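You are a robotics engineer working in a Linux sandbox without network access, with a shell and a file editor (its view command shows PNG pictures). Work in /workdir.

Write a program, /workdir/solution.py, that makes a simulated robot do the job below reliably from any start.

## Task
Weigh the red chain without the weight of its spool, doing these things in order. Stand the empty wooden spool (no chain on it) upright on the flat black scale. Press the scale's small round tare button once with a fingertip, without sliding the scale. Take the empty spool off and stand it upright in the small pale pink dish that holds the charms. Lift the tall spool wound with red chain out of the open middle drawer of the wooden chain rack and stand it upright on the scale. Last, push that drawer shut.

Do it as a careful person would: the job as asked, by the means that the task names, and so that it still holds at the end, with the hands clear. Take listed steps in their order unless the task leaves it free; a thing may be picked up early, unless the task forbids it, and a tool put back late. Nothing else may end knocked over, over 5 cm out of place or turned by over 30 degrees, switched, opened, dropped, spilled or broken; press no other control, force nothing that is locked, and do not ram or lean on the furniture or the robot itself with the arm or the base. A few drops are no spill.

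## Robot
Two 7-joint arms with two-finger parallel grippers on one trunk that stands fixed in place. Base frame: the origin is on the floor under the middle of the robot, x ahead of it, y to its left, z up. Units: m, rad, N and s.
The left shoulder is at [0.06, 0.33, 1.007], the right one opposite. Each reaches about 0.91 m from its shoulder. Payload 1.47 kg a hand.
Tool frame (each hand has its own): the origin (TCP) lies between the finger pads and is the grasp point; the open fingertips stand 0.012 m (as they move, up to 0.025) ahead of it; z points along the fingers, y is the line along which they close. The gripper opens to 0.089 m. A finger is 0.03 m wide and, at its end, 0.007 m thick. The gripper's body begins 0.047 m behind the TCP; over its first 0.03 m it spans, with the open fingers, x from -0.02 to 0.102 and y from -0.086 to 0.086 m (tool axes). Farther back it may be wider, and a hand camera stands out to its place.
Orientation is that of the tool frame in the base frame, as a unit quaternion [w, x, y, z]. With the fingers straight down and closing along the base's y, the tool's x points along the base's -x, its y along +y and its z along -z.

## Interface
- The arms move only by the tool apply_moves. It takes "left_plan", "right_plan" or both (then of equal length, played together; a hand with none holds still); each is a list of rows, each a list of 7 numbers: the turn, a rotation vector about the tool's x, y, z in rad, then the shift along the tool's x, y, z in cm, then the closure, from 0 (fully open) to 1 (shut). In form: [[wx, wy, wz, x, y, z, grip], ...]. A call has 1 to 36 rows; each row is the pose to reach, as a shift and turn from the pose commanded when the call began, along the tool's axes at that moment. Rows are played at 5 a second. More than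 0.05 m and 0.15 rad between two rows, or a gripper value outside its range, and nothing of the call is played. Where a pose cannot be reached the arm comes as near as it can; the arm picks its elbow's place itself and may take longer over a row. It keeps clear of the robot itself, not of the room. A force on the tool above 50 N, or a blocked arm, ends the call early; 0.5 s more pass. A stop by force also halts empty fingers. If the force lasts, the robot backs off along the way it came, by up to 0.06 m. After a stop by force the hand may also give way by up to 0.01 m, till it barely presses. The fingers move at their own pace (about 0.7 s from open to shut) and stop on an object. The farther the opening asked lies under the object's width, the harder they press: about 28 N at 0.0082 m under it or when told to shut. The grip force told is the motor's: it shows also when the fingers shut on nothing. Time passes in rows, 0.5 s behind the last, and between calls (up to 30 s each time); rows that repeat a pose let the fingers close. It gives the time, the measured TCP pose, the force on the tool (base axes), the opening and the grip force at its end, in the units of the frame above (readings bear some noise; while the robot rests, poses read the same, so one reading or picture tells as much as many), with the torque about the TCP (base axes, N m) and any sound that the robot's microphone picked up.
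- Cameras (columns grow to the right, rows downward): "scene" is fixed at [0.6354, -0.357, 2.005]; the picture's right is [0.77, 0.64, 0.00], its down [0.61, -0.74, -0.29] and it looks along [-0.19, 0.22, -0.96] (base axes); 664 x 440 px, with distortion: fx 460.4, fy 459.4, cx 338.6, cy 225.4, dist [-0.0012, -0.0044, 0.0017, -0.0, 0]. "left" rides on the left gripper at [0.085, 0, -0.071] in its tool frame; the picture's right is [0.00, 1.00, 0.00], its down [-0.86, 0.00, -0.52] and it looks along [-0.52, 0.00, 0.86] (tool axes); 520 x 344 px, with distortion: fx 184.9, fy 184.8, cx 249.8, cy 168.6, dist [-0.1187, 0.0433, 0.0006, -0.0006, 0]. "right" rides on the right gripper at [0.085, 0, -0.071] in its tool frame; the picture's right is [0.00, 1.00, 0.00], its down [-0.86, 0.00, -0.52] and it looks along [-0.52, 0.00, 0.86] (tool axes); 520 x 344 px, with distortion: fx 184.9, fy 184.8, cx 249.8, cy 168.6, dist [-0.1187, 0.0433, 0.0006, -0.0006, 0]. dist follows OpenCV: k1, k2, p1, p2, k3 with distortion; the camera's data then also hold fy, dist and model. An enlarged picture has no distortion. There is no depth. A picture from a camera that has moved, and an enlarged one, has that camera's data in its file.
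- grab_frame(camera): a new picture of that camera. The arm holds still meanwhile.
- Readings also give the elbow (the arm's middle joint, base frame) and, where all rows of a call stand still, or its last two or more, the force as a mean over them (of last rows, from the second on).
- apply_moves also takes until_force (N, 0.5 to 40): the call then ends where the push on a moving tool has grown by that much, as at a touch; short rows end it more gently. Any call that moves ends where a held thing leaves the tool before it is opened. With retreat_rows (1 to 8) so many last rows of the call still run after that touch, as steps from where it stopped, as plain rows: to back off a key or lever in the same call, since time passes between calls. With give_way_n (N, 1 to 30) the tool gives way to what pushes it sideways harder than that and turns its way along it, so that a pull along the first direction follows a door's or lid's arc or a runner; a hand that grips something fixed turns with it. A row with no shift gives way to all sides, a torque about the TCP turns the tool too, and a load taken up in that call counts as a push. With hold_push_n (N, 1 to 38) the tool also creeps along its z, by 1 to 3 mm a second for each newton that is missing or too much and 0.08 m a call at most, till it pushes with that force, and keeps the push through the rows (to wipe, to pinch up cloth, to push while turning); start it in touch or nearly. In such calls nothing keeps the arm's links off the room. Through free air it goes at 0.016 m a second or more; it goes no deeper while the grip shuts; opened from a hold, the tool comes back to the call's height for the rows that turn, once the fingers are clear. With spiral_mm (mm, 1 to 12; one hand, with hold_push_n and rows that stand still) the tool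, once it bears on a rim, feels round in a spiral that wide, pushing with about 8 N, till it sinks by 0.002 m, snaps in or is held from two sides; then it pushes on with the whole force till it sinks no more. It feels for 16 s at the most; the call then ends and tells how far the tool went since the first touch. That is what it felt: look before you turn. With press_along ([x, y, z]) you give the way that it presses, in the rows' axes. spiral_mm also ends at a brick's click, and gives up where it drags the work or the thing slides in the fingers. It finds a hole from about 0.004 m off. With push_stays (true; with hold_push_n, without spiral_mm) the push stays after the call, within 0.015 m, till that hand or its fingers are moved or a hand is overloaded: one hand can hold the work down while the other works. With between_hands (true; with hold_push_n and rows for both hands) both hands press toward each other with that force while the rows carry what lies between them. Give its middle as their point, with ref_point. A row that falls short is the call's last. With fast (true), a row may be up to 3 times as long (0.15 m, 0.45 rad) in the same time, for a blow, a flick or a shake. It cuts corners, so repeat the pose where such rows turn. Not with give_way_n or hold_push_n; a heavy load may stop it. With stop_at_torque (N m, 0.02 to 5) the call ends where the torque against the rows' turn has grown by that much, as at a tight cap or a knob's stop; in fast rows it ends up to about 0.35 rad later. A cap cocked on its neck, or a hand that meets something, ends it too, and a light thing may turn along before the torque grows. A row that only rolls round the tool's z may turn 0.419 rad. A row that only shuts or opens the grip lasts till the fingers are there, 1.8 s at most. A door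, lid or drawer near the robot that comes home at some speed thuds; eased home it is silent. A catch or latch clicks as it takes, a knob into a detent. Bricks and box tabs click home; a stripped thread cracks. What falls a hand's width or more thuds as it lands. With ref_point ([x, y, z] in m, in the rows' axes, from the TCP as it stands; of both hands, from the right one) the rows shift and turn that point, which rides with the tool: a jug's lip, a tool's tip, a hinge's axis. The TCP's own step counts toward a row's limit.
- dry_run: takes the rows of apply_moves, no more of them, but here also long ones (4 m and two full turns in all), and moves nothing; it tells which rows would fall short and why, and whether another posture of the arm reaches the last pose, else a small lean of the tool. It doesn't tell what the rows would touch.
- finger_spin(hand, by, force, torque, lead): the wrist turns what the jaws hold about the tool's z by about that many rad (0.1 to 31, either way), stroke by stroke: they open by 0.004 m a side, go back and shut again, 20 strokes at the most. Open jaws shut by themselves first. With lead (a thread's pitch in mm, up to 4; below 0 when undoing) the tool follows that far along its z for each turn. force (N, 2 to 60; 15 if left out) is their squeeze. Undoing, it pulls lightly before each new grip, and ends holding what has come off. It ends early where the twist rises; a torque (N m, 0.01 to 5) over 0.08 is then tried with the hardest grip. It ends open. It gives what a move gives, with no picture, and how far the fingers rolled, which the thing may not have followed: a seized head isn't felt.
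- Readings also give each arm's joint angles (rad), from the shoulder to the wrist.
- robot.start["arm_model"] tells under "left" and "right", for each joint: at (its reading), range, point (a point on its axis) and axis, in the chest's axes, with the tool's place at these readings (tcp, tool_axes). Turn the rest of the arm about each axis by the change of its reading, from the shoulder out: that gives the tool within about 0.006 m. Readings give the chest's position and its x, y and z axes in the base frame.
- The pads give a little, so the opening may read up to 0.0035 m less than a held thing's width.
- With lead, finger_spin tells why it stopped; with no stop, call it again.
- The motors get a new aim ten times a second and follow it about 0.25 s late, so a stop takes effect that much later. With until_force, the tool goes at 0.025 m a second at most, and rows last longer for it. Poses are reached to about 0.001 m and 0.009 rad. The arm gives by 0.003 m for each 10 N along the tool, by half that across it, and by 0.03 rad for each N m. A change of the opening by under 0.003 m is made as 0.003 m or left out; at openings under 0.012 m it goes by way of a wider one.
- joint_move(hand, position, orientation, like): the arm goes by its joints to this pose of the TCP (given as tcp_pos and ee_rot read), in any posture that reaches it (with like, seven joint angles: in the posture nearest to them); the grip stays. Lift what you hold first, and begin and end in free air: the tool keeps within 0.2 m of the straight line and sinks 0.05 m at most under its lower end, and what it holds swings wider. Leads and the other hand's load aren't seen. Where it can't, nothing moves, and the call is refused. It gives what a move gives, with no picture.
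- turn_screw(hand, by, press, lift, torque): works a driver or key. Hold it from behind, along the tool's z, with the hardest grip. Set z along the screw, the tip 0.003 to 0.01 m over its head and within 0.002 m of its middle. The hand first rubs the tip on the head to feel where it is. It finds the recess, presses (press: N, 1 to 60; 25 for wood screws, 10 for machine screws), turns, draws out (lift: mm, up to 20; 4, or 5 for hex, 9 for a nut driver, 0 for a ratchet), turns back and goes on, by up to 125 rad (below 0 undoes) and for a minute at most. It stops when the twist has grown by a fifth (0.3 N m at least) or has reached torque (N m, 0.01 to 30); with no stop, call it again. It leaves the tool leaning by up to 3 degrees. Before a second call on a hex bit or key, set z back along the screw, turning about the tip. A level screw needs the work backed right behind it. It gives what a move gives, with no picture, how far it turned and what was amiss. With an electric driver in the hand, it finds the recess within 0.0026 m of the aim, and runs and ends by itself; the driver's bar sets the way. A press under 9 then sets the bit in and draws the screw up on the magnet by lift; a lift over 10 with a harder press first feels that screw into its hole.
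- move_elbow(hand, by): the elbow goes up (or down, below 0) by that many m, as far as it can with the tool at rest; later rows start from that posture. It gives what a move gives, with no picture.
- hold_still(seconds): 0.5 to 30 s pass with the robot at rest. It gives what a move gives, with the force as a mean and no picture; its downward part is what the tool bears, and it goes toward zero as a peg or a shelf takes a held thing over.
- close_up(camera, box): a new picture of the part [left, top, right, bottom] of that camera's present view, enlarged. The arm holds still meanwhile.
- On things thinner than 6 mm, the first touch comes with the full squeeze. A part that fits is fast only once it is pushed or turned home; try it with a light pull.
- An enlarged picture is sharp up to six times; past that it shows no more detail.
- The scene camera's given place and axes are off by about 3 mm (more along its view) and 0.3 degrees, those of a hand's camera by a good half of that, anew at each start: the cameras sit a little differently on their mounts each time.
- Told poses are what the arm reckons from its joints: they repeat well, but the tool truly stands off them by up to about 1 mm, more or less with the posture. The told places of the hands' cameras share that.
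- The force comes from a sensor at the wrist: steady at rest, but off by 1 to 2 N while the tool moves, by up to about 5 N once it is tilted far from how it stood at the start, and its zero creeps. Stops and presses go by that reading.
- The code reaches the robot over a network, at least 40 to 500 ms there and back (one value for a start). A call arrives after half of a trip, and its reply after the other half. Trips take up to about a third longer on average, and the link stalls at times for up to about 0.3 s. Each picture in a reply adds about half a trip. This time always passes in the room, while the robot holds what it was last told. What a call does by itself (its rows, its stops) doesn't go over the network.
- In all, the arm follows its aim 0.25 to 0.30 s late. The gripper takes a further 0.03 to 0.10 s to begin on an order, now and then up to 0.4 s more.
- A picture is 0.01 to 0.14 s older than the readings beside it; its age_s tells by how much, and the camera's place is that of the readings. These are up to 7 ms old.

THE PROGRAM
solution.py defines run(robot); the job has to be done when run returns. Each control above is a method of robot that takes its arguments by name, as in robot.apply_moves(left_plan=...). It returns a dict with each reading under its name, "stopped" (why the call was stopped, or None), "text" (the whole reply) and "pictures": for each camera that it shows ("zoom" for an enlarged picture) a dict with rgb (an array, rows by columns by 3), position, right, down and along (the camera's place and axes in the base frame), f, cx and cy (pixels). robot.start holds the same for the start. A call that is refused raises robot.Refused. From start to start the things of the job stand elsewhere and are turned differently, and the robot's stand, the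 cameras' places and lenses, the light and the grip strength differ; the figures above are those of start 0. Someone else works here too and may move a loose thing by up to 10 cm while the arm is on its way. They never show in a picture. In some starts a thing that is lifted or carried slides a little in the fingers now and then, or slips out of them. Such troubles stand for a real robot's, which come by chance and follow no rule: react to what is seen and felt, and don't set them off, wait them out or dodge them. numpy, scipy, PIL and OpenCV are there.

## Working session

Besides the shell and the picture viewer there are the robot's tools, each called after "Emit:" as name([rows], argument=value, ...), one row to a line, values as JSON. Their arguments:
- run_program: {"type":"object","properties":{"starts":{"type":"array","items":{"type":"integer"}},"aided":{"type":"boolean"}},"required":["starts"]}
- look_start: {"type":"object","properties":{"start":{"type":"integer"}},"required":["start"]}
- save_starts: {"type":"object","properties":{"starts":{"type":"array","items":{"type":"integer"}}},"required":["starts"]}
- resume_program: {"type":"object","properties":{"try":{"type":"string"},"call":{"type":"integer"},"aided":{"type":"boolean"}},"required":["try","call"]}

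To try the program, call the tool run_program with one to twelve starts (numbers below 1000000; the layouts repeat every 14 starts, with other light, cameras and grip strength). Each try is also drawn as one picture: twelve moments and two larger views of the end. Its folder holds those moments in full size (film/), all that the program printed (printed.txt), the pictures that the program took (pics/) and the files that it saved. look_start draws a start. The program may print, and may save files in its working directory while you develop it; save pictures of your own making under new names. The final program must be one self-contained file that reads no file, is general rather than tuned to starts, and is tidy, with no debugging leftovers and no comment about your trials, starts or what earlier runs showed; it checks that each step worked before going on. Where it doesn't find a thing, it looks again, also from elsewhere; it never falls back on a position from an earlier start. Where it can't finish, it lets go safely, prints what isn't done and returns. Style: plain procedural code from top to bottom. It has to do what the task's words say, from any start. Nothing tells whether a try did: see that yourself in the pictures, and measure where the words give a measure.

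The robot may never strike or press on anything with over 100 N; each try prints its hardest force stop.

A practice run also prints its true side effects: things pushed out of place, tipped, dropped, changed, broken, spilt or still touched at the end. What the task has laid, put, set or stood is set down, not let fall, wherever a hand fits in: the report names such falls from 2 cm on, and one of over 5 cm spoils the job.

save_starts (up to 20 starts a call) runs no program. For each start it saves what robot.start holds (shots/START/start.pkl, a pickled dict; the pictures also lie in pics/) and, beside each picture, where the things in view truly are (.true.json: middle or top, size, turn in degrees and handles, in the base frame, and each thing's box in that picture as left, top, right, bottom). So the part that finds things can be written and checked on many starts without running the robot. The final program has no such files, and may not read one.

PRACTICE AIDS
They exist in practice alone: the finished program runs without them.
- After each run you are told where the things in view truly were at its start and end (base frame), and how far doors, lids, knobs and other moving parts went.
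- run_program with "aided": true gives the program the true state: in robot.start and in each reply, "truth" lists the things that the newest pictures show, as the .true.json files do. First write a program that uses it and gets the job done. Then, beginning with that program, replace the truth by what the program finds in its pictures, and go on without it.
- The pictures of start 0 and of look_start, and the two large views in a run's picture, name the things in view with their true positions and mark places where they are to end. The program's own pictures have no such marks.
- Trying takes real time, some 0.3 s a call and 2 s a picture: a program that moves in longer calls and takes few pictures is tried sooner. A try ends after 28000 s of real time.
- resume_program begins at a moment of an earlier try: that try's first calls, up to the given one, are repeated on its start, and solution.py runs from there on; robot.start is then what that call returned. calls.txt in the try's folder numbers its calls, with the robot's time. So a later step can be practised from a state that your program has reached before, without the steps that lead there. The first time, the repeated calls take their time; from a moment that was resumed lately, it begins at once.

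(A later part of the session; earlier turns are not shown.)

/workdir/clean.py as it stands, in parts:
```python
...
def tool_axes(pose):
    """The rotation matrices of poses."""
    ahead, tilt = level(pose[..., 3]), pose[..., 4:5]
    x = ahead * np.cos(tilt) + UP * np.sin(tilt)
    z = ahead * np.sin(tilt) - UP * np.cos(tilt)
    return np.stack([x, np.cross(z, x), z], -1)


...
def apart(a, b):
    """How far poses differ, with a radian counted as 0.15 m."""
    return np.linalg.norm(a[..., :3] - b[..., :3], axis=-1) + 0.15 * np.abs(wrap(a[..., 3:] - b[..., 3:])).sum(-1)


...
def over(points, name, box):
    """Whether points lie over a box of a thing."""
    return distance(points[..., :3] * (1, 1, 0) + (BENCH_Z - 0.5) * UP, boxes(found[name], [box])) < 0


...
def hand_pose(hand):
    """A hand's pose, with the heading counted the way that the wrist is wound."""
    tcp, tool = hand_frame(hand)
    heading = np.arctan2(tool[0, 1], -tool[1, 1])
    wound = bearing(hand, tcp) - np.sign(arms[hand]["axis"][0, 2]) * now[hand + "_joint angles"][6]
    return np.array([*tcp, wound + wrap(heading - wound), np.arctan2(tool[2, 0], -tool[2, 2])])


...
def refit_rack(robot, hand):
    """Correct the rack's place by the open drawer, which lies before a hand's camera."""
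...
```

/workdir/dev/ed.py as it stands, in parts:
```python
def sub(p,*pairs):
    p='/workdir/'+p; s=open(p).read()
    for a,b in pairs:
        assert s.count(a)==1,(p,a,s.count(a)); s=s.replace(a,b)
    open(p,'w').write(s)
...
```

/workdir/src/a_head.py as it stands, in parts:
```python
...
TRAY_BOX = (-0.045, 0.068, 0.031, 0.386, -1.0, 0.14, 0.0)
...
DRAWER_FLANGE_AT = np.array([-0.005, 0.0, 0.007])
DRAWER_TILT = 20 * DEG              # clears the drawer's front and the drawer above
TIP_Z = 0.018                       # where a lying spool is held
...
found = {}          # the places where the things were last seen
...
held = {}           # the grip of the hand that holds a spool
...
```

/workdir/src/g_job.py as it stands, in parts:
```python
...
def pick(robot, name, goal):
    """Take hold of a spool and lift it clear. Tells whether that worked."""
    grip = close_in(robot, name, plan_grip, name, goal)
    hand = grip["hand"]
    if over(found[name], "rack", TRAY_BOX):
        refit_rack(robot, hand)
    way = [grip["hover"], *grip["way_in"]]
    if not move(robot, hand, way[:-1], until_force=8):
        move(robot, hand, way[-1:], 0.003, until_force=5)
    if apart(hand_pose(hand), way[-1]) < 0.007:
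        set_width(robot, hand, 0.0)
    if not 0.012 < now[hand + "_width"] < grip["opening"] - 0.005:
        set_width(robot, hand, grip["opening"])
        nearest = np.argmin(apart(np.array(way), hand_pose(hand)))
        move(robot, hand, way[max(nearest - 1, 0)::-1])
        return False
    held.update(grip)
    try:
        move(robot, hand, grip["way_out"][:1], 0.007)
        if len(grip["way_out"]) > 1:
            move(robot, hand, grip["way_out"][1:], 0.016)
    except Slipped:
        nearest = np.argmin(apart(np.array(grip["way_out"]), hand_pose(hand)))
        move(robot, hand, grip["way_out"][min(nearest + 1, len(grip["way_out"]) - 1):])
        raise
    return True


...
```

```bash
cd /workdir; cat src/e_see.py src/f_find.py
```

```text
# ---------------------------------------------------------------- matching outlines

def line(*corners, z=None, step=0.03):
    """Short segments along a line through corners, which lie at height z if it is given."""
    corners = np.array([corner if z is None else (*corner, z) for corner in corners])
    legs = [np.linspace(a, b, int(np.linalg.norm(b - a) / step) + 2) for a, b in zip(corners, corners[1:])]
    return np.concatenate([np.stack([leg[:-1], leg[1:]], 1) for leg in legs])


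def arc(radius, z, count, centre=(0.0, 0.0), span=(0, 360)):
    """Short segments that touch a circle."""
    angles = np.linspace(*span, 2 * count + 1)[1::2] * DEG
    middles = np.array([*centre, z]) + radius * level(angles)
    return middles[:, None] + 0.1 * radius * np.stack([-level(angles + np.pi / 2), level(angles + np.pi / 2)], 1)


def oblong(centre, half, z, step):
    signs = np.array([(-1, -1), (1, -1), (1, 1), (-1, 1), (-1, -1)])
    return line(*(centre + signs * half), z=z, step=step)


def outlines():
    """The edges that each thing shows, in its own frame."""
    drawer = np.concatenate(
        [line((x, 0.035), (x, 0.385), z=0.232, step=0.035) for x in (-0.056, -0.046)]
        + [line((-0.067, y, 0.241), (-0.028, y, 0.241), step=0.012) for y in (0.02, 0.031)]
        + [line((-0.03, y), (0.06, y), z=0.19, step=0.015) for y in (0.02, 0.031)]
        + [line((-0.088, y, 0.14), (-0.067, y, 0.241), step=0.03) for y in (0.02, 0.031)])
    side = line((0.002, 0.0, 0.0), (0.254, 0.0, 0.0), step=0.04)
    bench = np.concatenate([line((-0.227, -0.6), (-0.227, -0.308), (-0.075, -0.308), (-0.075, -0.02), z=0.0),
                            line((0.262, -0.02), (0.262, -0.308), z=0.0, step=0.05)])
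    inner = np.array(SCALE_HALF) - SCALE_CORNER
    case = [line(sign * np.array(a), sign * np.array(b), z=-0.001, step=0.02) for sign in (1, -1)
            for a, b in (((SCALE_HALF[0], -inner[1]), (SCALE_HALF[0], inner[1])),
                         ((-inner[0], SCALE_HALF[1]), (inner[0], SCALE_HALF[1])))]
    case += [arc(SCALE_CORNER, -0.001, 2, inner * signs, (90 * k, 90 * k + 90))
             for k, signs in enumerate([(1, 1), (-1, 1), (-1, -1), (1, -1)])]
    panel = np.concatenate([oblong(DISPLAY_AT, DISPLAY_HALF, 0.0, 0.01), arc(BUTTON_R, 0.003, 6, BUTTON_AT)])
    end = SPOOL_H / 2
    profile = [line((0, r * BARREL_R, -0.011), (0, r * BARREL_R, 0.011), step=0.005) for r in (1, -1)]
    profile += [line((0, r * 0.008, z * 0.0138), (0, r * 0.013, z * 0.0183), step=0.004)
                for r in (1, -1) for z in (1, -1)]
    far_rim, near_rim = (arc(SPOOL_R - 0.0004, z * (end - 0.0004), 8, span=(-85, 85)) for z in (-1, 1))
    face = np.concatenate([arc(SPOOL_R, end - 0.0005, 20), arc(BORE_R, end, 8)])
    return dict(
        rack=np.concatenate([drawer, side, bench]), drawer=drawer,
        scale=np.concatenate(case + [panel]), panel=panel,
        dish=np.concatenate([arc(DISH_R, DISH_Z - BENCH_Z, 30), arc(DISH_FLOOR_R, DISH_FLOOR_Z - BENCH_Z, 15)]),
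        face=face, profile=np.concatenate(profile + [far_rim, near_rim]),
        end_on=np.concatenate([face, far_rim] + [part[part[:, 0, 2] < 0] for part in profile]))


OUTLINES = outlines()


def spread_out(picture, shape, places, local):
    """The base-frame points for a shape's own points; a spool turns its x to the camera."""
    axis, front = axis_of(places), level(places[..., 3])
    if shape in ("face", "profile", "end_on"):
        front = picture["position"] - places[..., :3]
        front = front - axis * np.sum(front * axis, -1, keepdims=True)
        front = front / np.linalg.norm(front, axis=-1, keepdims=True)
    frames = np.stack([front, np.cross(axis, front), axis], -2)
    return places[..., None, :3].astype(np.float32) + local.astype(np.float32) @ frames.astype(np.float32)


def project(picture, points):
    """The pixels where points show."""
    axes = np.float32([picture["right"], picture["down"], picture["along"]])
    seen = (np.float32(points) - np.float32(picture["position"])).reshape(-1, 3) @ axes.T
    depth = np.maximum(seen[:, 2], 0.01)
    x, y = seen[:, 0] / depth, seen[:, 1] / depth
    if "dist" in picture:
        k1, k2, p1, p2, k3 = np.float32(picture["dist"])
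        r = np.minimum(x * x + y * y, 4)
        swell = 1 + r * (k1 + r * (k2 + r * k3)) + 2 * (p1 * y + p2 * x)
        x, y = x * swell + p2 * r, y * swell + p1 * r
    pixels = np.stack([picture["f"] * x + picture["cx"], picture.get("fy", picture["f"]) * y + picture["cy"]], -1)
    return np.float32(pixels).reshape(*np.shape(points)[:-1], 2)


def sample(image, pixels):
    """An image's values at pixels."""
    flat = pixels.reshape(-1, 2)
    rows = np.resize(flat, (len(flat) // 256 + 1, 256, 2))
    values = cv2.remap(image, rows, None, cv2.INTER_LINEAR).reshape(-1, *image.shape[2:])
    return values[:len(flat)].reshape(*pixels.shape[:-1], *image.shape[2:])


def colours(picture, points):
    """The colours at points; black outside the picture."""
    return sample(picture["rgb"], project(picture, points))


def pixel_size(picture, point):
    return np.linalg.norm(point[:3] - picture["position"]) / picture["f"]


def uncovered(picture):
    """1 at the pixels that the camera's own gripper doesn't hide."""
    mask, hand = np.ones(picture["rgb"].shape[:2], np.float32), picture["camera"]
    if hand in HANDS:
        tcp, tool = hand_frame(hand)
        half = now[hand + "_width"] / 2
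        tip = 0.026 - 6 * half ** 2
        finger = [(half - 0.001, tip), (half + 0.009, tip), (half - 0.001, -0.02), (half + 0.014, -0.025)]
        links = [(half, -0.02), (half + 0.02, -0.022), (0.062, -0.06), (0.0, -0.06)]
        parts = [[(x, side * y, z) for x in (-0.015, 0.015) for y, z in part]
                 for part in (finger, links) for side in (1, -1)]
        parts.append([(x, y, -0.05) for x in (0.005, 0.03) for y in (-0.045, 0.045)])
        if laden(hand):
            parts.append([held["middle"] + held["axis"] * end + 0.011 * np.array(corner)
                          for end in (-SPOOL_H / 2, SPOOL_H / 2) for corner in zip(*grid(*[(-1, 1)] * 3))])
        for part in parts:
            cv2.fillConvexPoly(mask, cv2.convexHull(np.int32(project(picture, tcp + np.array(part) @ tool.T))), 0)
    return mask


def prepared(picture, camera, softness):
    """The picture with the way that its edges run, as doubled angles; a clear edge has a length near 1."""
    picture = dict(picture, camera=camera, softness=softness, rgb=np.float32(picture["rgb"]))
    image = cv2.GaussianBlur(np.log(picture["rgb"] + 20), (0, 0), softness)
    dx, dy = (cv2.Sobel(image, -1, *order, scale=softness / 8) for order in ((1, 0), (0, 1)))
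    xx, yy, xy = np.sum(dx * dx, 2), np.sum(dy * dy, 2), np.sum(dx * dy, 2)
    gain = 1.5 / (xx + yy + cv2.GaussianBlur(xx + yy, (0, 0), 2.5 * softness) + 0.0004)
    mask = uncovered(picture)
    picture["edges"] = {0: np.dstack([(xx - yy) * gain * mask, 2 * xy * gain * mask, mask])}
    return picture


def match(picture, shape, places, blur=0):
    """How well the picture's edges follow what shows of a shape at each of the places: about 1 at best."""
    fields, blur, scores = picture["edges"], round(blur), []
    if blur not in fields:
        gain = np.hypot(1, blur / picture["softness"] / 1.5)
        fields[blur] = cv2.GaussianBlur(fields[0], (0, 0), blur) * np.float32([gain, gain, 1])
    local = OUTLINES[shape].transpose(1, 0, 2).reshape(-1, 3)
    for part in np.array_split(places, len(places) // 500 + 1):
        first, second = np.split(project(picture, spread_out(picture, shape, part, local)), 2, axis=1)
        edges = sample(fields[blur], (first + second) / 2)
        dx, dy = np.moveaxis(second - first, -1, 0)
        along = (edges[..., 0] * (dy * dy - dx * dx) - edges[..., 1] * 2 * dx * dy) / (dx * dx + dy * dy + 1e-9)
        scores.append(np.minimum(along, 1).mean(1) / (0.3 + 0.7 * edges[..., 2].mean(1)))
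    return np.concatenate(scores)


def refine(picture, shape, place, spread):
    """The best place for a shape within about the spread of the given one, and its score."""
    random, spread = np.random.default_rng(0), np.array(spread)
    pixels = spread[0] / pixel_size(picture, place)
    while True:
        places = place + spread * np.vstack([np.zeros(5), random.uniform(-1, 1, (300, 5))])
        scores = match(picture, shape, places, pixels / 5)
        place, spread, pixels = places[np.argmax(scores)], 0.7 * spread, 0.7 * pixels
        if pixels < 0.4:
            return place, scores.max()


def search(picture, shape, spots, turns, step, count, free):
    """The best few places for a shape, given its possible spots and [heading, lean] pairs."""
    spot, turn = grid(np.arange(len(spots)), np.arange(len(turns)))
    places = np.hstack([spots[spot], np.array(turns)[turn]])
    if not len(places):
        return []
    scores = match(picture, shape, places, 0.5 * step / pixel_size(picture, spots.mean(0)))
    size, best = np.abs(OUTLINES[shape]).max(), []
    for _ in range(count):
        place = places[np.argmax(scores)]
        spread = np.multiply(free, [step, step, step, step / size, step / size]) * 1.5
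        best.append(refine(picture, shape, place, spread))
        scores[(gap(places, place) < 3 * step) & (np.abs(wrap(places[:, 3] - place[3])) < 1)] = -1
    return sorted(best, key=lambda pair: -pair[1])


def headings(step, start=0, stop=360, lean=0):
    return [(heading * DEG, lean * DEG) for heading in np.arange(start, stop, step)]


# ---------------------------------------------------------------- looking

def snap(robot, camera):
    return prepared(note(robot.grab_frame(camera=camera))["pictures"][camera], camera, 0.8)


def enlarge(robot, frame, point, reach):
    """A new picture of the part of a frame that lies within the reach of a point."""
    size = np.array(frame["rgb"].shape[1::-1])
    half = size * np.clip(reach / pixel_size(frame, point) / size[1], 1 / 16, 1 / 2)
    middle = np.clip(project(frame, point[:3]), half, size - half)
    box = [int(edge) for edge in (*(middle - half), *(middle + half))]
    return prepared(note(robot.close_up(camera=frame["camera"], box=box))["pictures"]["zoom"], frame["camera"], 1.5)


def clutter(points):
    """How crowded with edges the bench is under the points: 0 where it is bare, 1 at most."""
    scene = kept["bench"]
    if "crowd" not in scene:
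        edges = np.linalg.norm(scene["edges"][0][..., :2], axis=2)
        scene["crowd"] = np.maximum(1 - 4 * cv2.GaussianBlur(np.maximum(edges - 0.3, 0), (0, 0), 6), 0)
    return 1 - sample(scene["crowd"], project(scene, points * (1, 1, 0) + BENCH_Z * UP))


def ring(place, radii, along, count=24):
    """Points on circles round a thing's axis, that far along it."""
    axis, side = axis_of(place), level(place[3] + np.pi / 2)
    angles = np.arange(count)[:, None] * 2 * np.pi / count
    spokes = side * np.cos(angles) + np.cross(axis, side) * np.sin(angles)
    return place[:3] + along * axis + np.multiply.outer(radii, spokes)


def typical(picture, points):
    """The median colour of those points that show."""
    shown = sample(picture["edges"][0], project(picture, points))[..., 2] > 0.9
    return np.median(colours(picture, points)[shown], axis=0) + 1 if shown.any() else np.ones(3)


def sight_rack(picture):
    spots = spots_around((0.5, 0.15), 0.55, 0.016, BENCH_Z)
    place, score = search(picture, "rack", spots, headings(3, -60, 91), 0.016, 4, (1, 1, 0, 1, 0))[0]
    return place if score > 0.55 else None


def on_bench(spots):
    """Those of the spots that lie well on the open bench."""
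    return spots[(inland(spots) > 0.02) & over(spots, "rack", OPEN_BENCH)]


def sight_scale(picture, centre, reach):
    """The place of the oblong with its display, or None. A faint outline counts if its top is dark."""
    spots = on_bench(spots_around(centre, reach, 0.01, SCALE_Z))
    for place, score in search(picture, "scale", spots, headings(6), 0.01, 5, (1, 1, 0.4, 1, 0)):
        top = typical(picture, ring(place, [0.03, 0.06], 0))
        around = typical(picture, ring(place, [0.15], 0))
        if score > (0.55 if top.sum() < 0.8 * around.sum() else 0.65):
            return np.array([place[0], place[1], SCALE_Z, place[3], 0.0])
    return None


def sight_dish(picture, centre, reach):
    """The place of the round dish, or None. A faint outline counts if its wall is pinker than the bench."""
    spots = on_bench(spots_around(centre, reach, 0.004, BENCH_Z))
    for place, score in search(picture, "dish", spots, [(0, 0)], 0.004, 4, (1, 1, 0.7, 0, 0)):
        wall, around = typical(picture, ring(place, [0.043], 0.014)), typical(picture, ring(place, [0.062], 0))
        if score > (0.47 if wall[0] / wall[1] > 1.03 * around[0] / around[1] else 0.54):
            return np.array([place[0], place[1], BENCH_Z, 0.0, 0.0])
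    return None


def wooden(colour):
    """Whether colours are warm enough for wood, or too bright to tell."""
    return (colour[..., 2] < 0.97 * colour[..., 0]) & (colour[..., 0] > 40) | (colour[..., 0] > 245)


def redness(colour):
    """How many times stronger the red of colours is than their green and blue; 0 for golden ones."""
    red, green, blue = np.moveaxis(colour + 5, -1, 0)
    return red / np.maximum(green, blue) * (green < 1.5 * blue)


def facing(picture, place):
    """A spool's place with its axis toward the camera, and the cosine between that axis and the view."""
    view = picture["position"] - place[:3]
    cosine = axis_of(place) @ view / np.linalg.norm(view)
    return place_of(place[:3], axis_of(place) * np.sign(cosine)), abs(cosine)


def spool_fits(picture, name, centre, reach, step, count):
    """Places where a standing or a lying spool fits the picture, each with its score and its rank in its kind."""
    fits = []
    for shape, turns, free, stride in (("face", [(0, 0)], (1, 1, 0.5, 0, 0), step),
                                       ("profile", headings(15, 0, 180, 90), (1, 1, 0.5, 1, 0.5), 1.5 * step)):
        spots = spots_around(centre, reach, stride, 0.0)
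        spots[:, 2] = ground(spots) + half_height(turns[0][1])
        possible = over(spots, "rack", OPEN_BENCH) | (over(spots, "rack", TRAY_BOX) & (name == "red"))
        probes = [(side * 0.009, 0, SPOOL_H / 2) for side in (1, -1)] if shape == "face" else [(0, 0, 0)]
        colour = colours(picture, spots[:, None] + probes)
        possible &= (redness(colour) > 1.6 if (name, shape) == ("red", "profile") else wooden(colour)).any(1)
        best = search(picture, shape, spots[possible & (inland(spots) > -0.01)], turns, stride, count, free)
        for rank, (place, score) in enumerate(best):
            place, end_on = facing(picture, place)
            if lying(place) and end_on > 0.45 and score > 0.4:
                place, score = refine(picture, "end_on", place, (0.005, 0.005, 0.002, 0.15, 0.05))
            fits.append((place, score, rank))
    return fits


def is_spool(picture, name, place):
    """Whether the colours at a place are those of that spool: wood, an open bore, and red chain or none."""
    angle, along = grid(np.linspace(-0.7, 0.7, 7), np.linspace(-0.013, 0.013, 14))
    barrel = colours(picture, spread_out(picture, "profile", place, 0.008 * level(angle) + np.outer(along, UP)))
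    wound, barrel_shows = np.mean(redness(barrel) > 2) > 0.1, facing(picture, place)[1] < 0.95
    if (barrel_shows or name not in found) and wound != (name == "red"):
        return False
    if lying(place):
        return wooden(typical(picture, np.concatenate([ring(place, [0.008], end * 0.017) for end in (-1, 1)])))
    wood = typical(picture, ring(place, [0.006, 0.008, 0.0105], SPOOL_H / 2))
    bore = colours(picture, ring(place, [0.0015, 0.0026], SPOOL_H / 2)).sum(-1)
    return wooden(wood) and np.any(np.percentile(bore, [10, 25]) / wood.sum() < [0.33, 0.5])


def grains(robot, frame, place):
    """The wood grain, by radius and angle, on the end of a spool that its axis points to.

    It is taken round the end's middle first, then round points a little beside that.
    """
    picture = enlarge(robot, frame, place[:3] + SPOOL_H / 2 * axis_of(place), 0.016)
    place, _ = refine(picture, "face", place, (0.0015, 0.0015, 0.002, 0, 0))
    points, patterns = ring(place, np.arange(0.0048, 0.0118, 0.0002), SPOOL_H / 2, 240) - place[:3], []
    for middle in [place[:3], *ring(place, [0.0005, 0.001, 0.0015], 0, 8).reshape(-1, 3)]:
        shade = np.tile(np.log(colours(picture, middle + points)[..., 1:].sum(-1) + 5), 3)
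        detail = (cv2.GaussianBlur(shade, (0, 0), 2) - cv2.GaussianBlur(shade, (0, 0), 8))[:, 240:480]
        limit = 2 * np.median(np.abs(detail))
        detail = np.clip(detail, -limit, limit)
        detail -= detail.mean(1, keepdims=True)
        patterns.append(detail / (np.linalg.norm(detail) + 1e-9))
    return np.array(patterns)


def likeness(grain, others):
    """How like a grain the best of the others is at its best turn: 1 at most."""
    return np.fft.irfft(np.fft.rfft(grain) * np.conj(np.fft.rfft(others))).sum(1).max()


def right_way_round(robot, frame, name, place):
    """A spool's place with the axis toward its top end. After a fall, the grain tells the ends apart."""
    last = found.get(name, place)
    agreement = axis_of(place) @ axis_of(last)
    if abs(agreement) < 0.7:
        note_fall(name)
    toward, end_on = facing(frame, place)
    if frame["camera"] in HANDS and end_on > 0.6:
        if name not in kept and (gap(place, last) < 0.006 or name in tumbled):
            kept[name] = grains(robot, frame, toward)[0]
        if name in tumbled:
            unsure.discard(name)
            if likeness(kept[name], grains(robot, frame, toward)) > tumbled[name]:
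                del tumbled[name]
                return toward
            if axis_of(toward) @ axis_of(last) > 0:
                tumbled[name] -= 0.04
            return place_of(place[:3], -axis_of(toward))
    return place if name in unsure else place_of(place[:3], axis_of(place) * np.sign(agreement))


def sight_spool(robot, frame, name, centre, reach):
    """The place of a spool, checked in an enlarged picture, or None."""
    guesses = spool_fits(frame, name, centre, reach, max(0.002, pixel_size(frame, centre)), 12)
    if frame["camera"] == "scene" and name in unsure:
        guesses += spool_fits(enlarge(robot, frame, found[name], 0.14), name, found[name], 0.22, 0.002, 4)
    other = [found[spool] for spool in SPOOLS if spool != name and spool in found]
    tried, best, best_fit = [], None, 0.5
    for guess, score, _ in sorted(guesses, key=lambda fit: 0.2 * fit[2] - fit[1] - (gap(fit[0], centre) < 0.012)):
        if best_fit > 0.68 or len(tried) > 5:
            break
        if score > 0.35 and all(gap(guess, place) > 0.015 for place in other + tried):
            tried.append(guess)
            picture = enlarge(robot, frame, guess, 0.04)
            for place, fit, _ in spool_fits(picture, name, guess, 0.025, 0.0015, 2):
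                fit -= 0.08 * lying(place)
                alone = all(gap(place, taken) > 0.02 for taken in other)
                unmoved = name in found and name not in tumbled and fit > 0.72 and gap(place, found[name]) < 0.01
                if fit > best_fit and alone and (unmoved or is_spool(picture, name, place)):
                    best, best_fit = place, fit
    if best is None:
        return None
    if not lying(best):
        best[2] = ground(best) + SPOOL_H / 2
    return right_way_round(robot, frame, name, best)


def see(robot, camera, name, centre, reach):
    """Look for a thing within the reach of a point and note its place. Tells whether it was seen."""
    frame = snap(robot, camera)
    if name in SPOOLS:
        place = sight_spool(robot, frame, name, centre, reach)
    else:
        place = (sight_scale if name == "scale" else sight_dish)(frame, centre, reach)
    if place is not None:
        found[name] = place
    return place is not None


def off_peg(foot):
    """The poses that bring a spool which stands in the drawer off its peg and out."""
    heading = found["rack"][3]
    foot_at = DRAWER_FLANGE_AT - SPOOL_H * UP @ tool_axes(np.array([0, 0, 0, 0, DRAWER_TILT]))
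    return np.array([pose_for(foot + up * UP - back * level(heading), foot_at, heading, tilt)
                     for back, up, tilt in OFF_PEG])


def look_out(robot, point):
    """Bring a hand to where its camera overlooks a point. Tells which hand, or None."""
    choices = []
    for hand in [held["hand"]] if held else HANDS:
        if point[2] >= TRAY_Z:
            poses = off_peg(point)[-1:]
        else:
            heading = bearing(hand, point) + np.array([-40, 0, 40]) * DEG
            poses = shifted(pose_for(point, np.zeros(3), heading, 30 * DEG), 0.09, 0.15)
        cost = strain(hand, [poses], FULL_WIDTH, surroundings())
        choices += [(cost.min(), hand, poses[np.argmin(cost)])] if np.isfinite(cost.min()) else []
    for _, hand, pose in sorted(choices, key=lambda choice: choice[0]):
        park(robot, other_hand(hand))
        if not held:
            set_width(robot, hand, FULL_WIDTH)
        if travel(robot, hand, pose):
            return hand
    return None


def find(robot, name, hand=None):
    """Find a thing: with a hand's camera if one is given, else from above, else from lookouts.

    Tells which camera saw it.
    """
    if hand and see(robot, hand, name, found[name], 0.16):
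        return hand
    rack = found["rack"]
    if name in found or name != "red":
        centre = found.get(name, on(rack, WORK_MIDDLE, BENCH_Z))
        if see(robot, "scene", name, centre, WORK_REACH):
            return "scene"
        for free in HANDS:
            if not laden(free):
                park(robot, free)
        if see(robot, "scene", name, centre, WORK_REACH):
            return "scene"
    points = list(on(rack, TRAY_LOOKOUTS, TRAY_Z)) if name == "red" else []
    points += list(on(rack, BENCH_LOOKOUTS, BENCH_Z))
    if name in found:
        last = np.array([*found[name][:2], ground(found[name]) if name in SPOOLS else BENCH_Z])
        points = sorted([last] + points, key=lambda point: gap(point, last))
    for point in points:
        hand = look_out(robot, point)
        if hand and see(robot, hand, name, point, 0.25):
            return hand
    raise Stuck(f"{TITLES[name]} is nowhere to be seen")


def survey(robot):
    """Find the rack and the things on the bench."""
    for camera in ("scene", "scene", "scene", *HANDS):
        picture = snap(robot, camera)
        kept.setdefault("bench", picture)
        place = sight_rack(picture)
        if place is not None:
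            break
    else:
        raise Stuck("the rack is nowhere to be seen")
    found.update(rack=place, drawer=place)
    for name in ("scale", "dish", "empty"):
        find(robot, name)


def refit_rack(robot, hand):
    """Correct the rack's place by the open drawer, which lies before a hand's camera."""
    rack = found["rack"]
    turns = headings(1, rack[3] / DEG - 3, rack[3] / DEG + 3.5)
    spots = spots_around(rack, 0.03, 0.004, BENCH_Z)
    place, score = search(snap(robot, hand), "drawer", spots, turns, 0.004, 3, (1, 1, 0, 1, 0))[0]
    if score > 0.6:
        found.update(rack=place, drawer=place)


def shows_zero(robot, hand):
    """Whether the scale's display holds a nought, which is the only sign with a tall hole."""
    frame = snap(robot, hand)
    picture = enlarge(robot, frame, on(found["scale"], (0.015, DISPLAY_AT[1]), SCALE_Z), 0.055)
    panel, _ = refine(picture, "panel", found["scale"], (0.005, 0.005, 0.004, 0.03, 0))
    size = 0.0002
    local = np.stack(np.meshgrid(*[np.arange(0.002 - half, half - 0.002, size) for half in DISPLAY_HALF]), -1)
    shade = colours(picture, on(panel, local + DISPLAY_AT, panel[2]))[..., 1]
    light = np.uint8(shade > (np.percentile(shade, 3) + np.median(shade)) / 2)
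    heights = cv2.connectedComponentsWithStats(light, connectivity=4)[2][1:, cv2.CC_STAT_HEIGHT] * size
    return bool(np.any((heights > 0.0085) & (heights < 0.014)))


def drawer_out(robot):
    """The drawer's place if it is still seen to stand out of the rack, else None."""
    picture, rack = snap(robot, "scene"), found["rack"]
    x, y = grid(np.arange(-0.015, DRAWER_TRAVEL - 0.03, 0.005), np.arange(-0.015, 0.016, 0.005))
    spots = on(rack, np.column_stack([x, y]), BENCH_Z)
    place, score = search(picture, "drawer", spots, [(rack[3], 0)], 0.005, 2, (1, 1, 0, 0.5, 0))[0]
    return place if score > 0.6 else None
```

```bash
cd /workdir; python3 dev/show.py runs/030_start231 29 31 33 36 39 40 2>&1 | tail -3; cat dev/show.py
```

```text
    f=glob.glob(f'/workdir/runs/{run}/x_{int(n):03d}_*')[0]; p=pickle.load(open(f,'rb')); im=np.ascontiguousarray(p['rgb'][:,:,::-1]).astype(np.uint8)
      ~~~~~~~~~~~~~~~~~~~~~~~~~~~~~~~~~~~~~~~~~~~~~~~~~~^^^
IndexError: list index out of range
# show.py RUN n n n ... : montage of logged pictures
import sys,glob,pickle,cv2,numpy as np
sys.path.insert(0,'/workdir/dev'); from mont import mont
run=sys.argv[1]; ims=[]
for n in sys.argv[2:]:
    f=glob.glob(f'/workdir/runs/{run}/x_{int(n):03d}_*')[0]; p=pickle.load(open(f,'rb')); im=np.ascontiguousarray(p['rgb'][:,:,::-1]).astype(np.uint8)
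    im=cv2.resize(im,(600,400)); cv2.putText(im,f.split('/')[-1][2:-4],(5,20),0,0.6,(0,255,255),2); ims.append(im)
while len(ims)%2: ims.append(ims[0]*0)
cv2.imwrite('/workdir/tmp/a.png',np.vstack([np.hstack(ims[i:i+2]) for i in range(0,len(ims),2)]))
```

```bash
cd /workdir; python3 dev/show.py 030_start231 29 31 33 36 39 40 2>&1 | tail -3; grep -n "stopped in row 7" runs/030_start231/*.txt | head -3 | cut -c1-400; ls runs/030_start231 | head -20
```

```text
runs/030_start231/log.txt:129: 94  168.0    move l 9 [ 0.595  0.336  1.143 -0.003  0.356] miss 12.6 F [-0.6  0.   0.9] w 0.0389 stopped in row 7 (left hand): the force   
runs/030_start231/log.txt:139:100  185.3    move l 9 [ 0.595  0.335  1.143 -0.005  0.35 ] miss 11.7 F [-0.8 -0.4  0.4] w 0.0389 stopped in row 7 (left hand): the force   
runs/030_start231/log.txt:149:106  202.3    move l 9 [ 0.595  0.335  1.142 -0.005  0.35 ] miss 11.3 F [-1.3  0.2  1. ] w 0.0389 stopped in row 7 (left hand): the force   
calls.txt
film
film.png
log.txt
moves.pkl
pics
printed.txt
solution.py
x_001_scene.pkl
x_002_scene.pkl
x_003_scene.pkl
x_004_scene.pkl
x_005_scene_z.pkl
x_006_left.pkl
x_007_left_z.pkl
x_008_left_z.pkl
x_009_left.pkl
x_010_left_z.pkl
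x_011_left.pkl
x_012_left.pkl
```

View /workdir/tmp/a.png

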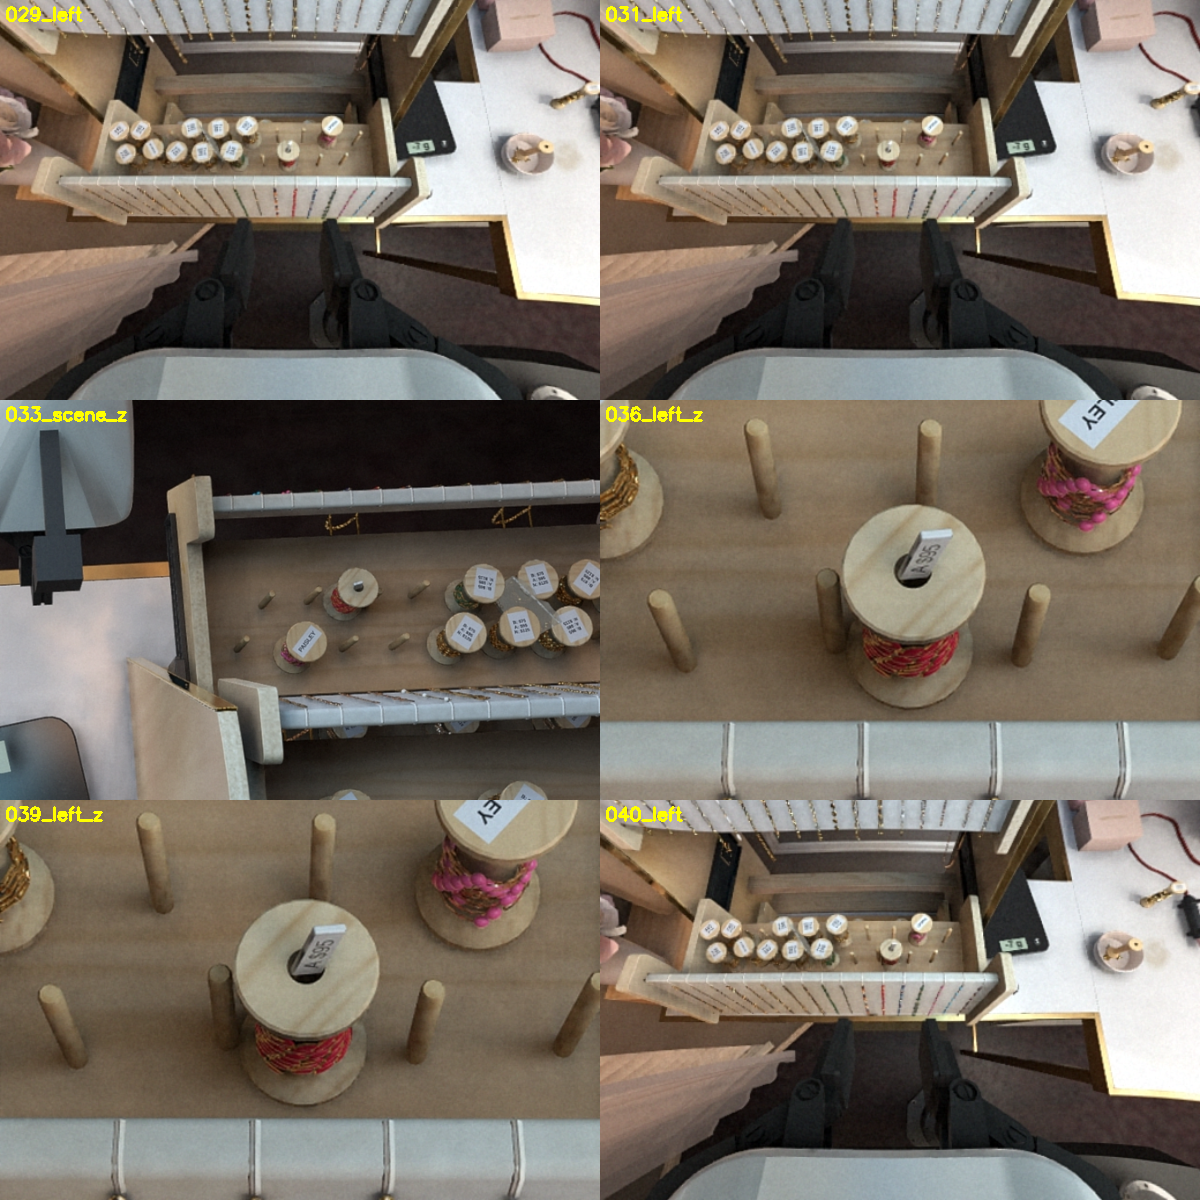

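```bash
cd /workdir; cat dev/mix.py dev/mixdbg.py dev/ed.py dev/build.sh dev/sum.sh
```

```text
# mix.py PART N : the planner on layouts mixed from two known ones
import sys; sys.path.insert(0,'/workdir/dev')
from fake import *
L=[V['true_places'](s) for s in range(14)]
level,on,gap,wrap=V['level'],V['on'],V['gap'],V['wrap']
SH=np.array([[0.06,0.33],[0.06,-0.33]])
def far(P):
    pts=[P['empty'],P['dish'],on(P['scale'],V['PAN_AT']),on(P['scale'],V['BUTTON_AT'])]
    return [min(gap(p,s) for s in SH) for p in pts]
LIM=np.max([far(P) for P in L],axis=0)
def make(k):
    rng=np.random.default_rng(k)
    while True:
        i=rng.integers(14); P={n:v.copy() for n,v in L[i].items()}; P['rack'][3]=wrap(P['rack'][3])
        d=np.array([*(rng.integers(-1,2,2)*0.05*(rng.random(2)<0.4)),0]); P['rack'][:3]+=d; P['red'][:3]+=d
        if min(gap(P['red'],s) for s in SH)>max(min(gap(Q['red'],s) for s in SH) for Q in L) or P['red'][0]<0.38 or (P['rack'][3]<0.3 and P['red'][0]<0.54): continue
        j=rng.integers(14); Q=L[j]
        for n in('scale','dish','empty'):
            loc=(Q[n][:3]-Q['rack'][:3])@level(Q['rack'][3]+np.array([0,np.pi/2])).T
            P[n]=np.array([*on(P['rack'],loc,Q[n][2]),Q[n][3]-Q['rack'][3]+P['rack'][3],0])
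        if j!=i and np.all(np.array(far(P))<=max(LIM)+0.01): return i,j,P
if __name__=='__main__':
    if sys.argv[1]=='-v': i,j,P=make(int(sys.argv[2])); print(P,far(P)); test(i,verbose=True,mix=P); sys.exit()
    print('lim',LIM)
    for k in range(int(sys.argv[1]),int(sys.argv[2]),2):
        i,j,P=make(k); print('k',k,'j',j,np.round(P['rack'][[0,1,3]],2),np.round(far(P),2),end=' '); test(i,mix=P)
import sys; sys.path.insert(0,'/workdir/dev')
from mix import *
import pickle
def setup(k):
    i,j,P=make(k); g={}; exec(open('/workdir/clean.py').read(),g)
    st=pickle.load(open(f'/workdir/shots/{i}/start.pkl','rb')); g['note'](st); g['load_arms'](st); g['kept']['bench']=V['start_pic'](i)
    g['found'].update({n:v.copy() for n,v in P.items()},drawer=P['rack'].copy()); return g,P
def loc(P,p): return np.round((np.array(p)[:3]-P['rack'][:3])@level(P['rack'][3]+np.array([0,np.pi/2])).T,3)
def sub(p,*pairs):
    p='/workdir/'+p; s=open(p).read()
    for a,b in pairs:
        assert s.count(a)==1,(p,a,s.count(a)); s=s.replace(a,b)
    open(p,'w').write(s)
def between(p,a,b,new):
    p='/workdir/'+p; s=open(p).read(); i=s.index(a); j=s.index(b,i) if b else len(s); open(p,'w').write(s[:i]+new+s[j:])
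cd /workdir; cat src/a_head.py src/b_geom.py src/c_plan.py src/d_move.py src/e_see.py src/f_find.py src/g_job.py > clean.py
if [ "$1" = clean ]; then cp clean.py solution.py; else cat clean.py dev/log.py > solution.py; fi
# sum.sh RUNPREFIX : slips, misses and odd events of each try
for d in /workdir/runs/$1*; do echo "$(basename $d) slips $(grep -c SLIPPED $d/log.txt) misses $(grep -c 'SEE.*False' $d/log.txt) nopick $(grep -c 'pick .*False' $d/log.txt) noroute $(grep -c 'plan_route.*False' $d/log.txt) clicks $(grep -c CLICK $d/log.txt) thud $(grep -c THUD $d/log.txt) moved $(grep SEE $d/log.txt | grep -cE 'shift ([2-9][0-9]|[0-9]{3})') $(grep likeness $d/log.txt | awk '{printf "%.2f ",$5}') $(head -c 70 $d/printed.txt | head -1)"; done
```

```bash
cd /workdir; cp -r src old/src_before_031; PYTHONPATH=dev python3 - <<'E'
from ed import *
sub('src/g_job.py',
('''    hand = grip["hand"]
    if over(found[name], "rack", TRAY_BOX):
        refit_rack(robot, hand)
''','''    hand, in_drawer = grip["hand"], over(found[name], "rack", TRAY_BOX)
    if in_drawer:
        refit_rack(robot, hand)
'''),
('''    if apart(hand_pose(hand), way[-1]) < 0.007:
        set_width''','''    short = (way[-1] - hand_pose(hand))[:3] @ tool_axes(way[-1]) * (1, 0, 1)
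    if apart(hand_pose(hand), way[-1]) < (PEG_SLACK if in_drawer else 0.007):
        set_width'''),
('''    held.update(grip)
''','''    held.update(grip, middle=grip["middle"] + short)
'''))
sub('src/a_head.py',('''DRAWER_TILT = 20''','''PEG_SLACK = 0.016                   # fingers that a peg stops this far short still reach the flange
DRAWER_TILT = 20'''))
E
sh dev/build.sh; cat dev/fake.py; cat dev/drop.py; cat dev/harness.sh
```

```text
# kinematic stand-in for the robot, to test the planning offline:  fake.py [-s SEED] START...
import pickle,json,sys,numpy as np,time,io
from scipy.spatial.transform import Rotation
V={}; exec(open('/workdir/dev/vt.py').read(),V)
def test(s,seed=None,verbose=False,mix=None):
    g={}; exec(open('/workdir/clean.py').read(),g)
    st=pickle.load(open(f'/workdir/shots/{s}/start.pkl','rb')); P=V['true_places'](s); P['rack'][3]=g['wrap'](P['rack'][3])
    if mix is not None: P=mix
    rng=np.random.default_rng(seed); slip=[seed%3 if seed is not None else -1]; carries=[0]; ev=[]; rows=[0]; edge=[1]
    class R:
        start=st
        class Refused(Exception): pass
        def hold_still(self,**k): return {}
        def apply_moves(self,**k):
            h='left' if 'left_plan' in k else 'right'; tcp,tool=g['hand_frame'](h); q=np.array([g['now'][h+'_joint angles']]); held=g['held']; stop=None
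            plan=k[h+'_plan']; assert len(plan)<=36; last=np.zeros(6); w=0.0887*(1-plan[0][6])
            if k.get('until_force')==3: plan=plan[:max(1,len(plan)-11)]; stop='force'
            if k.get('until_force')==10: plan=plan[:max(1,len(plan)-9)]; stop='force'
            gone=held and carries[0]==slip[0] and len(plan)>10 and not k.get('until_force') and P[held['name']][2]<1.05 or (held and carries[0]==slip[0] and g['hand_pose'](h)[2]>1.1 and not g['over'](g['hand_pose'](h),'rack',g['TRAY_BOX']) and len(plan)>10)
            if gone: plan=plan[:rng.integers(1,len(plan))]
            for r in plan:
                assert np.linalg.norm(np.array(r[3:6])-last[3:])<5.01 and np.linalg.norm(np.array(r[:3])-last[:3])<0.151,(r,last); last=np.array(r[:6]); rows[0]+=1
                p=tcp+tool@np.array(r[3:6])/100; M=tool@Rotation.from_rotvec(r[:3]).as_matrix()
                pose=np.array([*p,np.arctan2(M[0,1],-M[1,1]),np.arctan2(M[2,0],-M[2,2])]); q,m=g['follow'](h,q,pose[None],5)
                if held: edge[0]=min(edge[0],g['inland'](p))
                if m[0]>0.004: ev.append('SHORT'); verbose and print('SHORT',h,pose,q)
            p,M=[a[0] for a in g['forward'](h,q)[:2]]; x,y,z,ww=Rotation.from_matrix(M).as_quat()
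            near=[n for n in g['SPOOLS'] if np.linalg.norm(P[n][:3]-p)<0.045]
            if w<0.01 and (held or near): w=0.026
            if gone:
                slip[0]=-1; w=0.; n=held['name']; c=g['carried'](held,pose)
                for _ in range(100):
                    pl=np.array([*(c[:2]+rng.normal(0,0.03,2)),0,rng.uniform(-3.14,3.14),np.pi if seed>=300 else np.pi/2]); pl[2]=g['ground'](pl)+g['half_height'](pl[4])
                    ends=pl[:3]+np.outer([-0.02,0,0.02],g['axis_of'](pl)); ends[:,2]=g['ground'](pl)+0.0135
                    if g['inland'](pl)>0.005 and g['distance'](ends,g['standing_about'](n)).min()>0.013: break
                P[n]=pl; ev.append('slip %s lean %.0f z %.3f'%(n,np.degrees(pl[4]),pl[2]))
            return {h+'_tcp_pos':list(p),h+'_ee_rot':[ww,x,y,z],h+'_joint angles':list(np.round(q[0],3)),h+'_width':w,'stopped':stop,'text':'click'}
    def see(robot,camera,name,centre,reach):
        g['found'][name]=P[name].copy()
        if camera!='scene': g['unsure'].discard(name); g['tumbled'].pop(name,0)
        elif name in g['unsure']: g['found'][name][4]=0 if not g['lying'](P[name]) else np.pi/2; g['found'][name][3]+=np.pi*rng.integers(2)
        return True
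    lower=g['lower']
    def lower2(robot,pose):
        n=g['held']['name']; h=g['held']['hand']; op=g['held']['opening']; lower(robot,pose); P[n]=g['found'][n].copy(); carries[0]+=1
        ev.append('%s:%s%d>%s%s'%(h[0],n[0],op*1000,'UL!'[int(round(P[n][4]/1.57))],{0.94:'b',0.958:'s'}.get(round(float(g['ground'](P[n])),3),'d')))
        return True #lower
    bench=V['start_pic'](s)
    g.update(see=see,lower=lower2,snap=lambda *a:bench,sight_rack=lambda p:P['rack'],refit_rack=lambda *a:None,shows_zero=lambda *a:False,drawer_out=lambda *a:None,print=lambda *a:ev.append(' '.join(a)[:70]))
    if verbose:
        def traced(name):
            f=g[name]
            def w(*a):
                t=time.time(); r=f(*a); print(name,[x for x in a if isinstance(x,(str,np.ndarray))],(r is not None,'from q',g['now'][a[0]+'_joint angles'] and np.round(g['now'][a[0]+'_joint angles'],2)) if name=='plan_route' else {k:v for k,v in r.items() if k in('hand','pose','hover','cost')},round(time.time()-t,1)); return r
            g[name]=w
        for n in('plan_route','plan_grip','plan_rest','plan_press'): traced(n)
    t=time.time()
    try: g['run'](R())
    except AssertionError as e: ev.append('ASSERT')
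    print(s,seed,' '.join(ev),'| rows',rows[0],'edge %.3f'%edge[0],'cpu %.0f'%(time.time()-t),flush=True)
if __name__=='__main__':
    a=sys.argv[1:]; v='-v' in a
    for x in a:
        if x!='-v': test(*map(int,x.split(':')),verbose=v)


# ---- practice harness: go straight for the red spool and let it fall on its way out
_play2=play; DROP=dict(gone=0.0,done=False)
def play(robot,hand,poses,**o):
    if laden(hand) and held['name']==DROP['name'] and not DROP['done']:
        poses=np.array(poses); pts=np.vstack([hand_pose(hand)[:3],poses[:,:3]]); d=DROP['gone']+np.cumsum(np.linalg.norm(np.diff(pts,axis=0),axis=1))
        DROP['gone']=d[-1]
        if d[-1]>DROP['at']:
            k=int(np.argmax(d>DROP['at'])); DROP['done']=True
            tcp,tool=hand_frame(hand); ps=np.vstack([poses[:k+1]]+[poses[min(k+1,len(poses)-1)]]*2)
            turns=Rotation.from_matrix(tool.T@tool_axes(ps)).as_rotvec()
            rows=np.column_stack([turns,100*(ps[:,:3]-tcp)@tool,np.full(len(ps),closure[hand])]); rows[max(k-1,0):,6]=0.6
            note(robot.apply_moves(**{hand+'_plan':rows.tolist()})); note(robot.hold_still(seconds=1))
            log('DROP',DROP['at'],hand_pose(hand))
            return _play2(robot,hand,[hand_pose(hand)]*6)
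    return _play2(robot,hand,poses,**o)
def local_red():
    t=TRUE[TN['red']]; d=np.array(t['centre'])-found['rack'][:3]
    return 'x %.3f y %.3f z %.3f tilt %s yaw %.0f age %.0f'%(d@level(found['rack'][3]),d@level(found['rack'][3]+np.pi/2),d[2]-0.14,t['tilt'],t['yaw']-found['rack'][3]/DEG,now['t']-t['t'])
def run(robot):
    note(robot.start); load_arms(robot.start); closure.update(left=0.0,right=0.0)
    rng=np.random.default_rng(int(robot.start['pictures']['scene']['rgb'].sum())); DROP['at']=rng.uniform(0.035,0.19 if MODE!='empty' else 0.26); DROP['name']='empty' if MODE=='empty' else 'red'
    try:
        survey(robot)
        if MODE=='look':
            find(robot,'red')
            try: pick(robot,'red','scale')
            except Slipped: pass
            hand=look_out(robot,on(found['rack'],(0,0.12),TRAY_Z)); f=snap(robot,hand); enlarge(robot,f,on(found['rack'],(0,0.12),TRAY_Z),0.075)
            print('at %.3f'%DROP['at'],local_red(),'pic',NP[0])
            try: print(find(robot,'red',hand),found['red'])
            except Stuck as e: print(e)
        elif MODE=='empty':
            second=rng.random()<0.35; DROP['done']=second; bring(robot,'empty','scale')
            if second: DROP['done']=False; bring(robot,'empty','dish')
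            print('at %.3f'%DROP['at'],second,DROP['done'],'Done.')
        else:
            bring(robot,'red','scale'); print('at %.3f'%DROP['at'],'Done.')
    except Stuck as e: print('Stuck',e)
    except Exception: log(traceback.format_exc()); raise
cd /workdir; sh dev/build.sh; (cat solution.py dev/drop.py; echo "MODE='$1'") > tmp/s.py && cp tmp/s.py solution.py
```

Emit:
run_program(starts=[231])

```text
start 231: the program ran to its end; ended at 194 s after 102 calls; force stops 0; side effects: none; picture: runs/031_start231/film.png
truly, at the start (base frame, m): empty spool middle [0.481, -0.198, 0.962], turned -154.0 degrees; bench scale pan top [0.783, 0.088, 0.958], turned -81.0 degrees; bench scale tare button middle [0.689, 0.017, 0.959], slid to -0.0 (shut 0.0, open 0.002); charm dish top [0.67, -0.17, 0.944], turned -115.0 degrees; red enamel chain spool middle [0.596, 0.352, 1.109], turned -90.0 degrees; middle chain drawer middle [0.571, 0.409, 1.106], slid to 0.125 (shut 0.0, open 0.125); bench scale middle [0.765, 0.085, 0.949], turned -81.0 degrees; green bead chain middle [0.529, 0.305, 1.123]; blue enamel chain middle [0.529, 0.325, 1.124]; red enamel chain middle [0.53, 0.345, 1.125]; rainbow enamel chain middle [0.53, 0.365, 1.127]; green enamel chain middle [0.53, 0.404, 1.126]; gold figaro chain middle [0.53, 0.423, 1.125]; gold rolo chain middle [0.53, 0.443, 1.124]; gold wheat chain middle [0.53, 0.465, 1.127]; pink bead chain spool middle [0.63, 0.297, 1.102], turned -90.0 degrees
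truly, at the end (base frame, m): empty spool middle [0.672, -0.17, 0.968], turned -50.0 degrees; bench scale pan top [0.783, 0.088, 0.958], turned -81.0 degrees; bench scale tare button middle [0.689, 0.017, 0.959], slid to -0.0 (shut 0.0, open 0.002); charm dish top [0.67, -0.17, 0.944], turned -115.0 degrees; red enamel chain spool middle [0.758, 0.087, 0.987], turned -90.0 degrees; middle chain drawer middle [0.696, 0.409, 1.106], slid to 0.0 (shut 0.0, open 0.125); bench scale middle [0.765, 0.085, 0.949], turned -81.0 degrees; double gold cable chain middle [0.687, 0.466, 1.232]; gold oval chain middle [0.688, 0.506, 1.239]; white marquise chain middle [0.689, 0.486, 1.245]; double paperclip chain middle [0.689, 0.447, 1.246]; two-tone chain middle [0.69, 0.526, 1.248]; gold twist chain middle [0.689, 0.426, 1.246]; gold rope chain middle [0.689, 0.567, 1.246]; long oval chain middle [0.689, 0.368, 1.245]; posy of silk roses middle [0.614, 0.751, 1.121], turned -90.0 degrees
truly, parts that move: bench scale tare button slides from 0 (shut) to 2 (open) mm: -0 at the start, -0 to -0 on the way, -0 at the end; middle chain drawer slides from 0 (shut) to 125 (open) mm: 125 at the start, -0 to 125 on the way, 0 at the end; bottom chain drawer slides from 0 (shut) to 125 (open) mm: 0 at the start, 0 to 0 on the way, 0 at the end
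Done.
```

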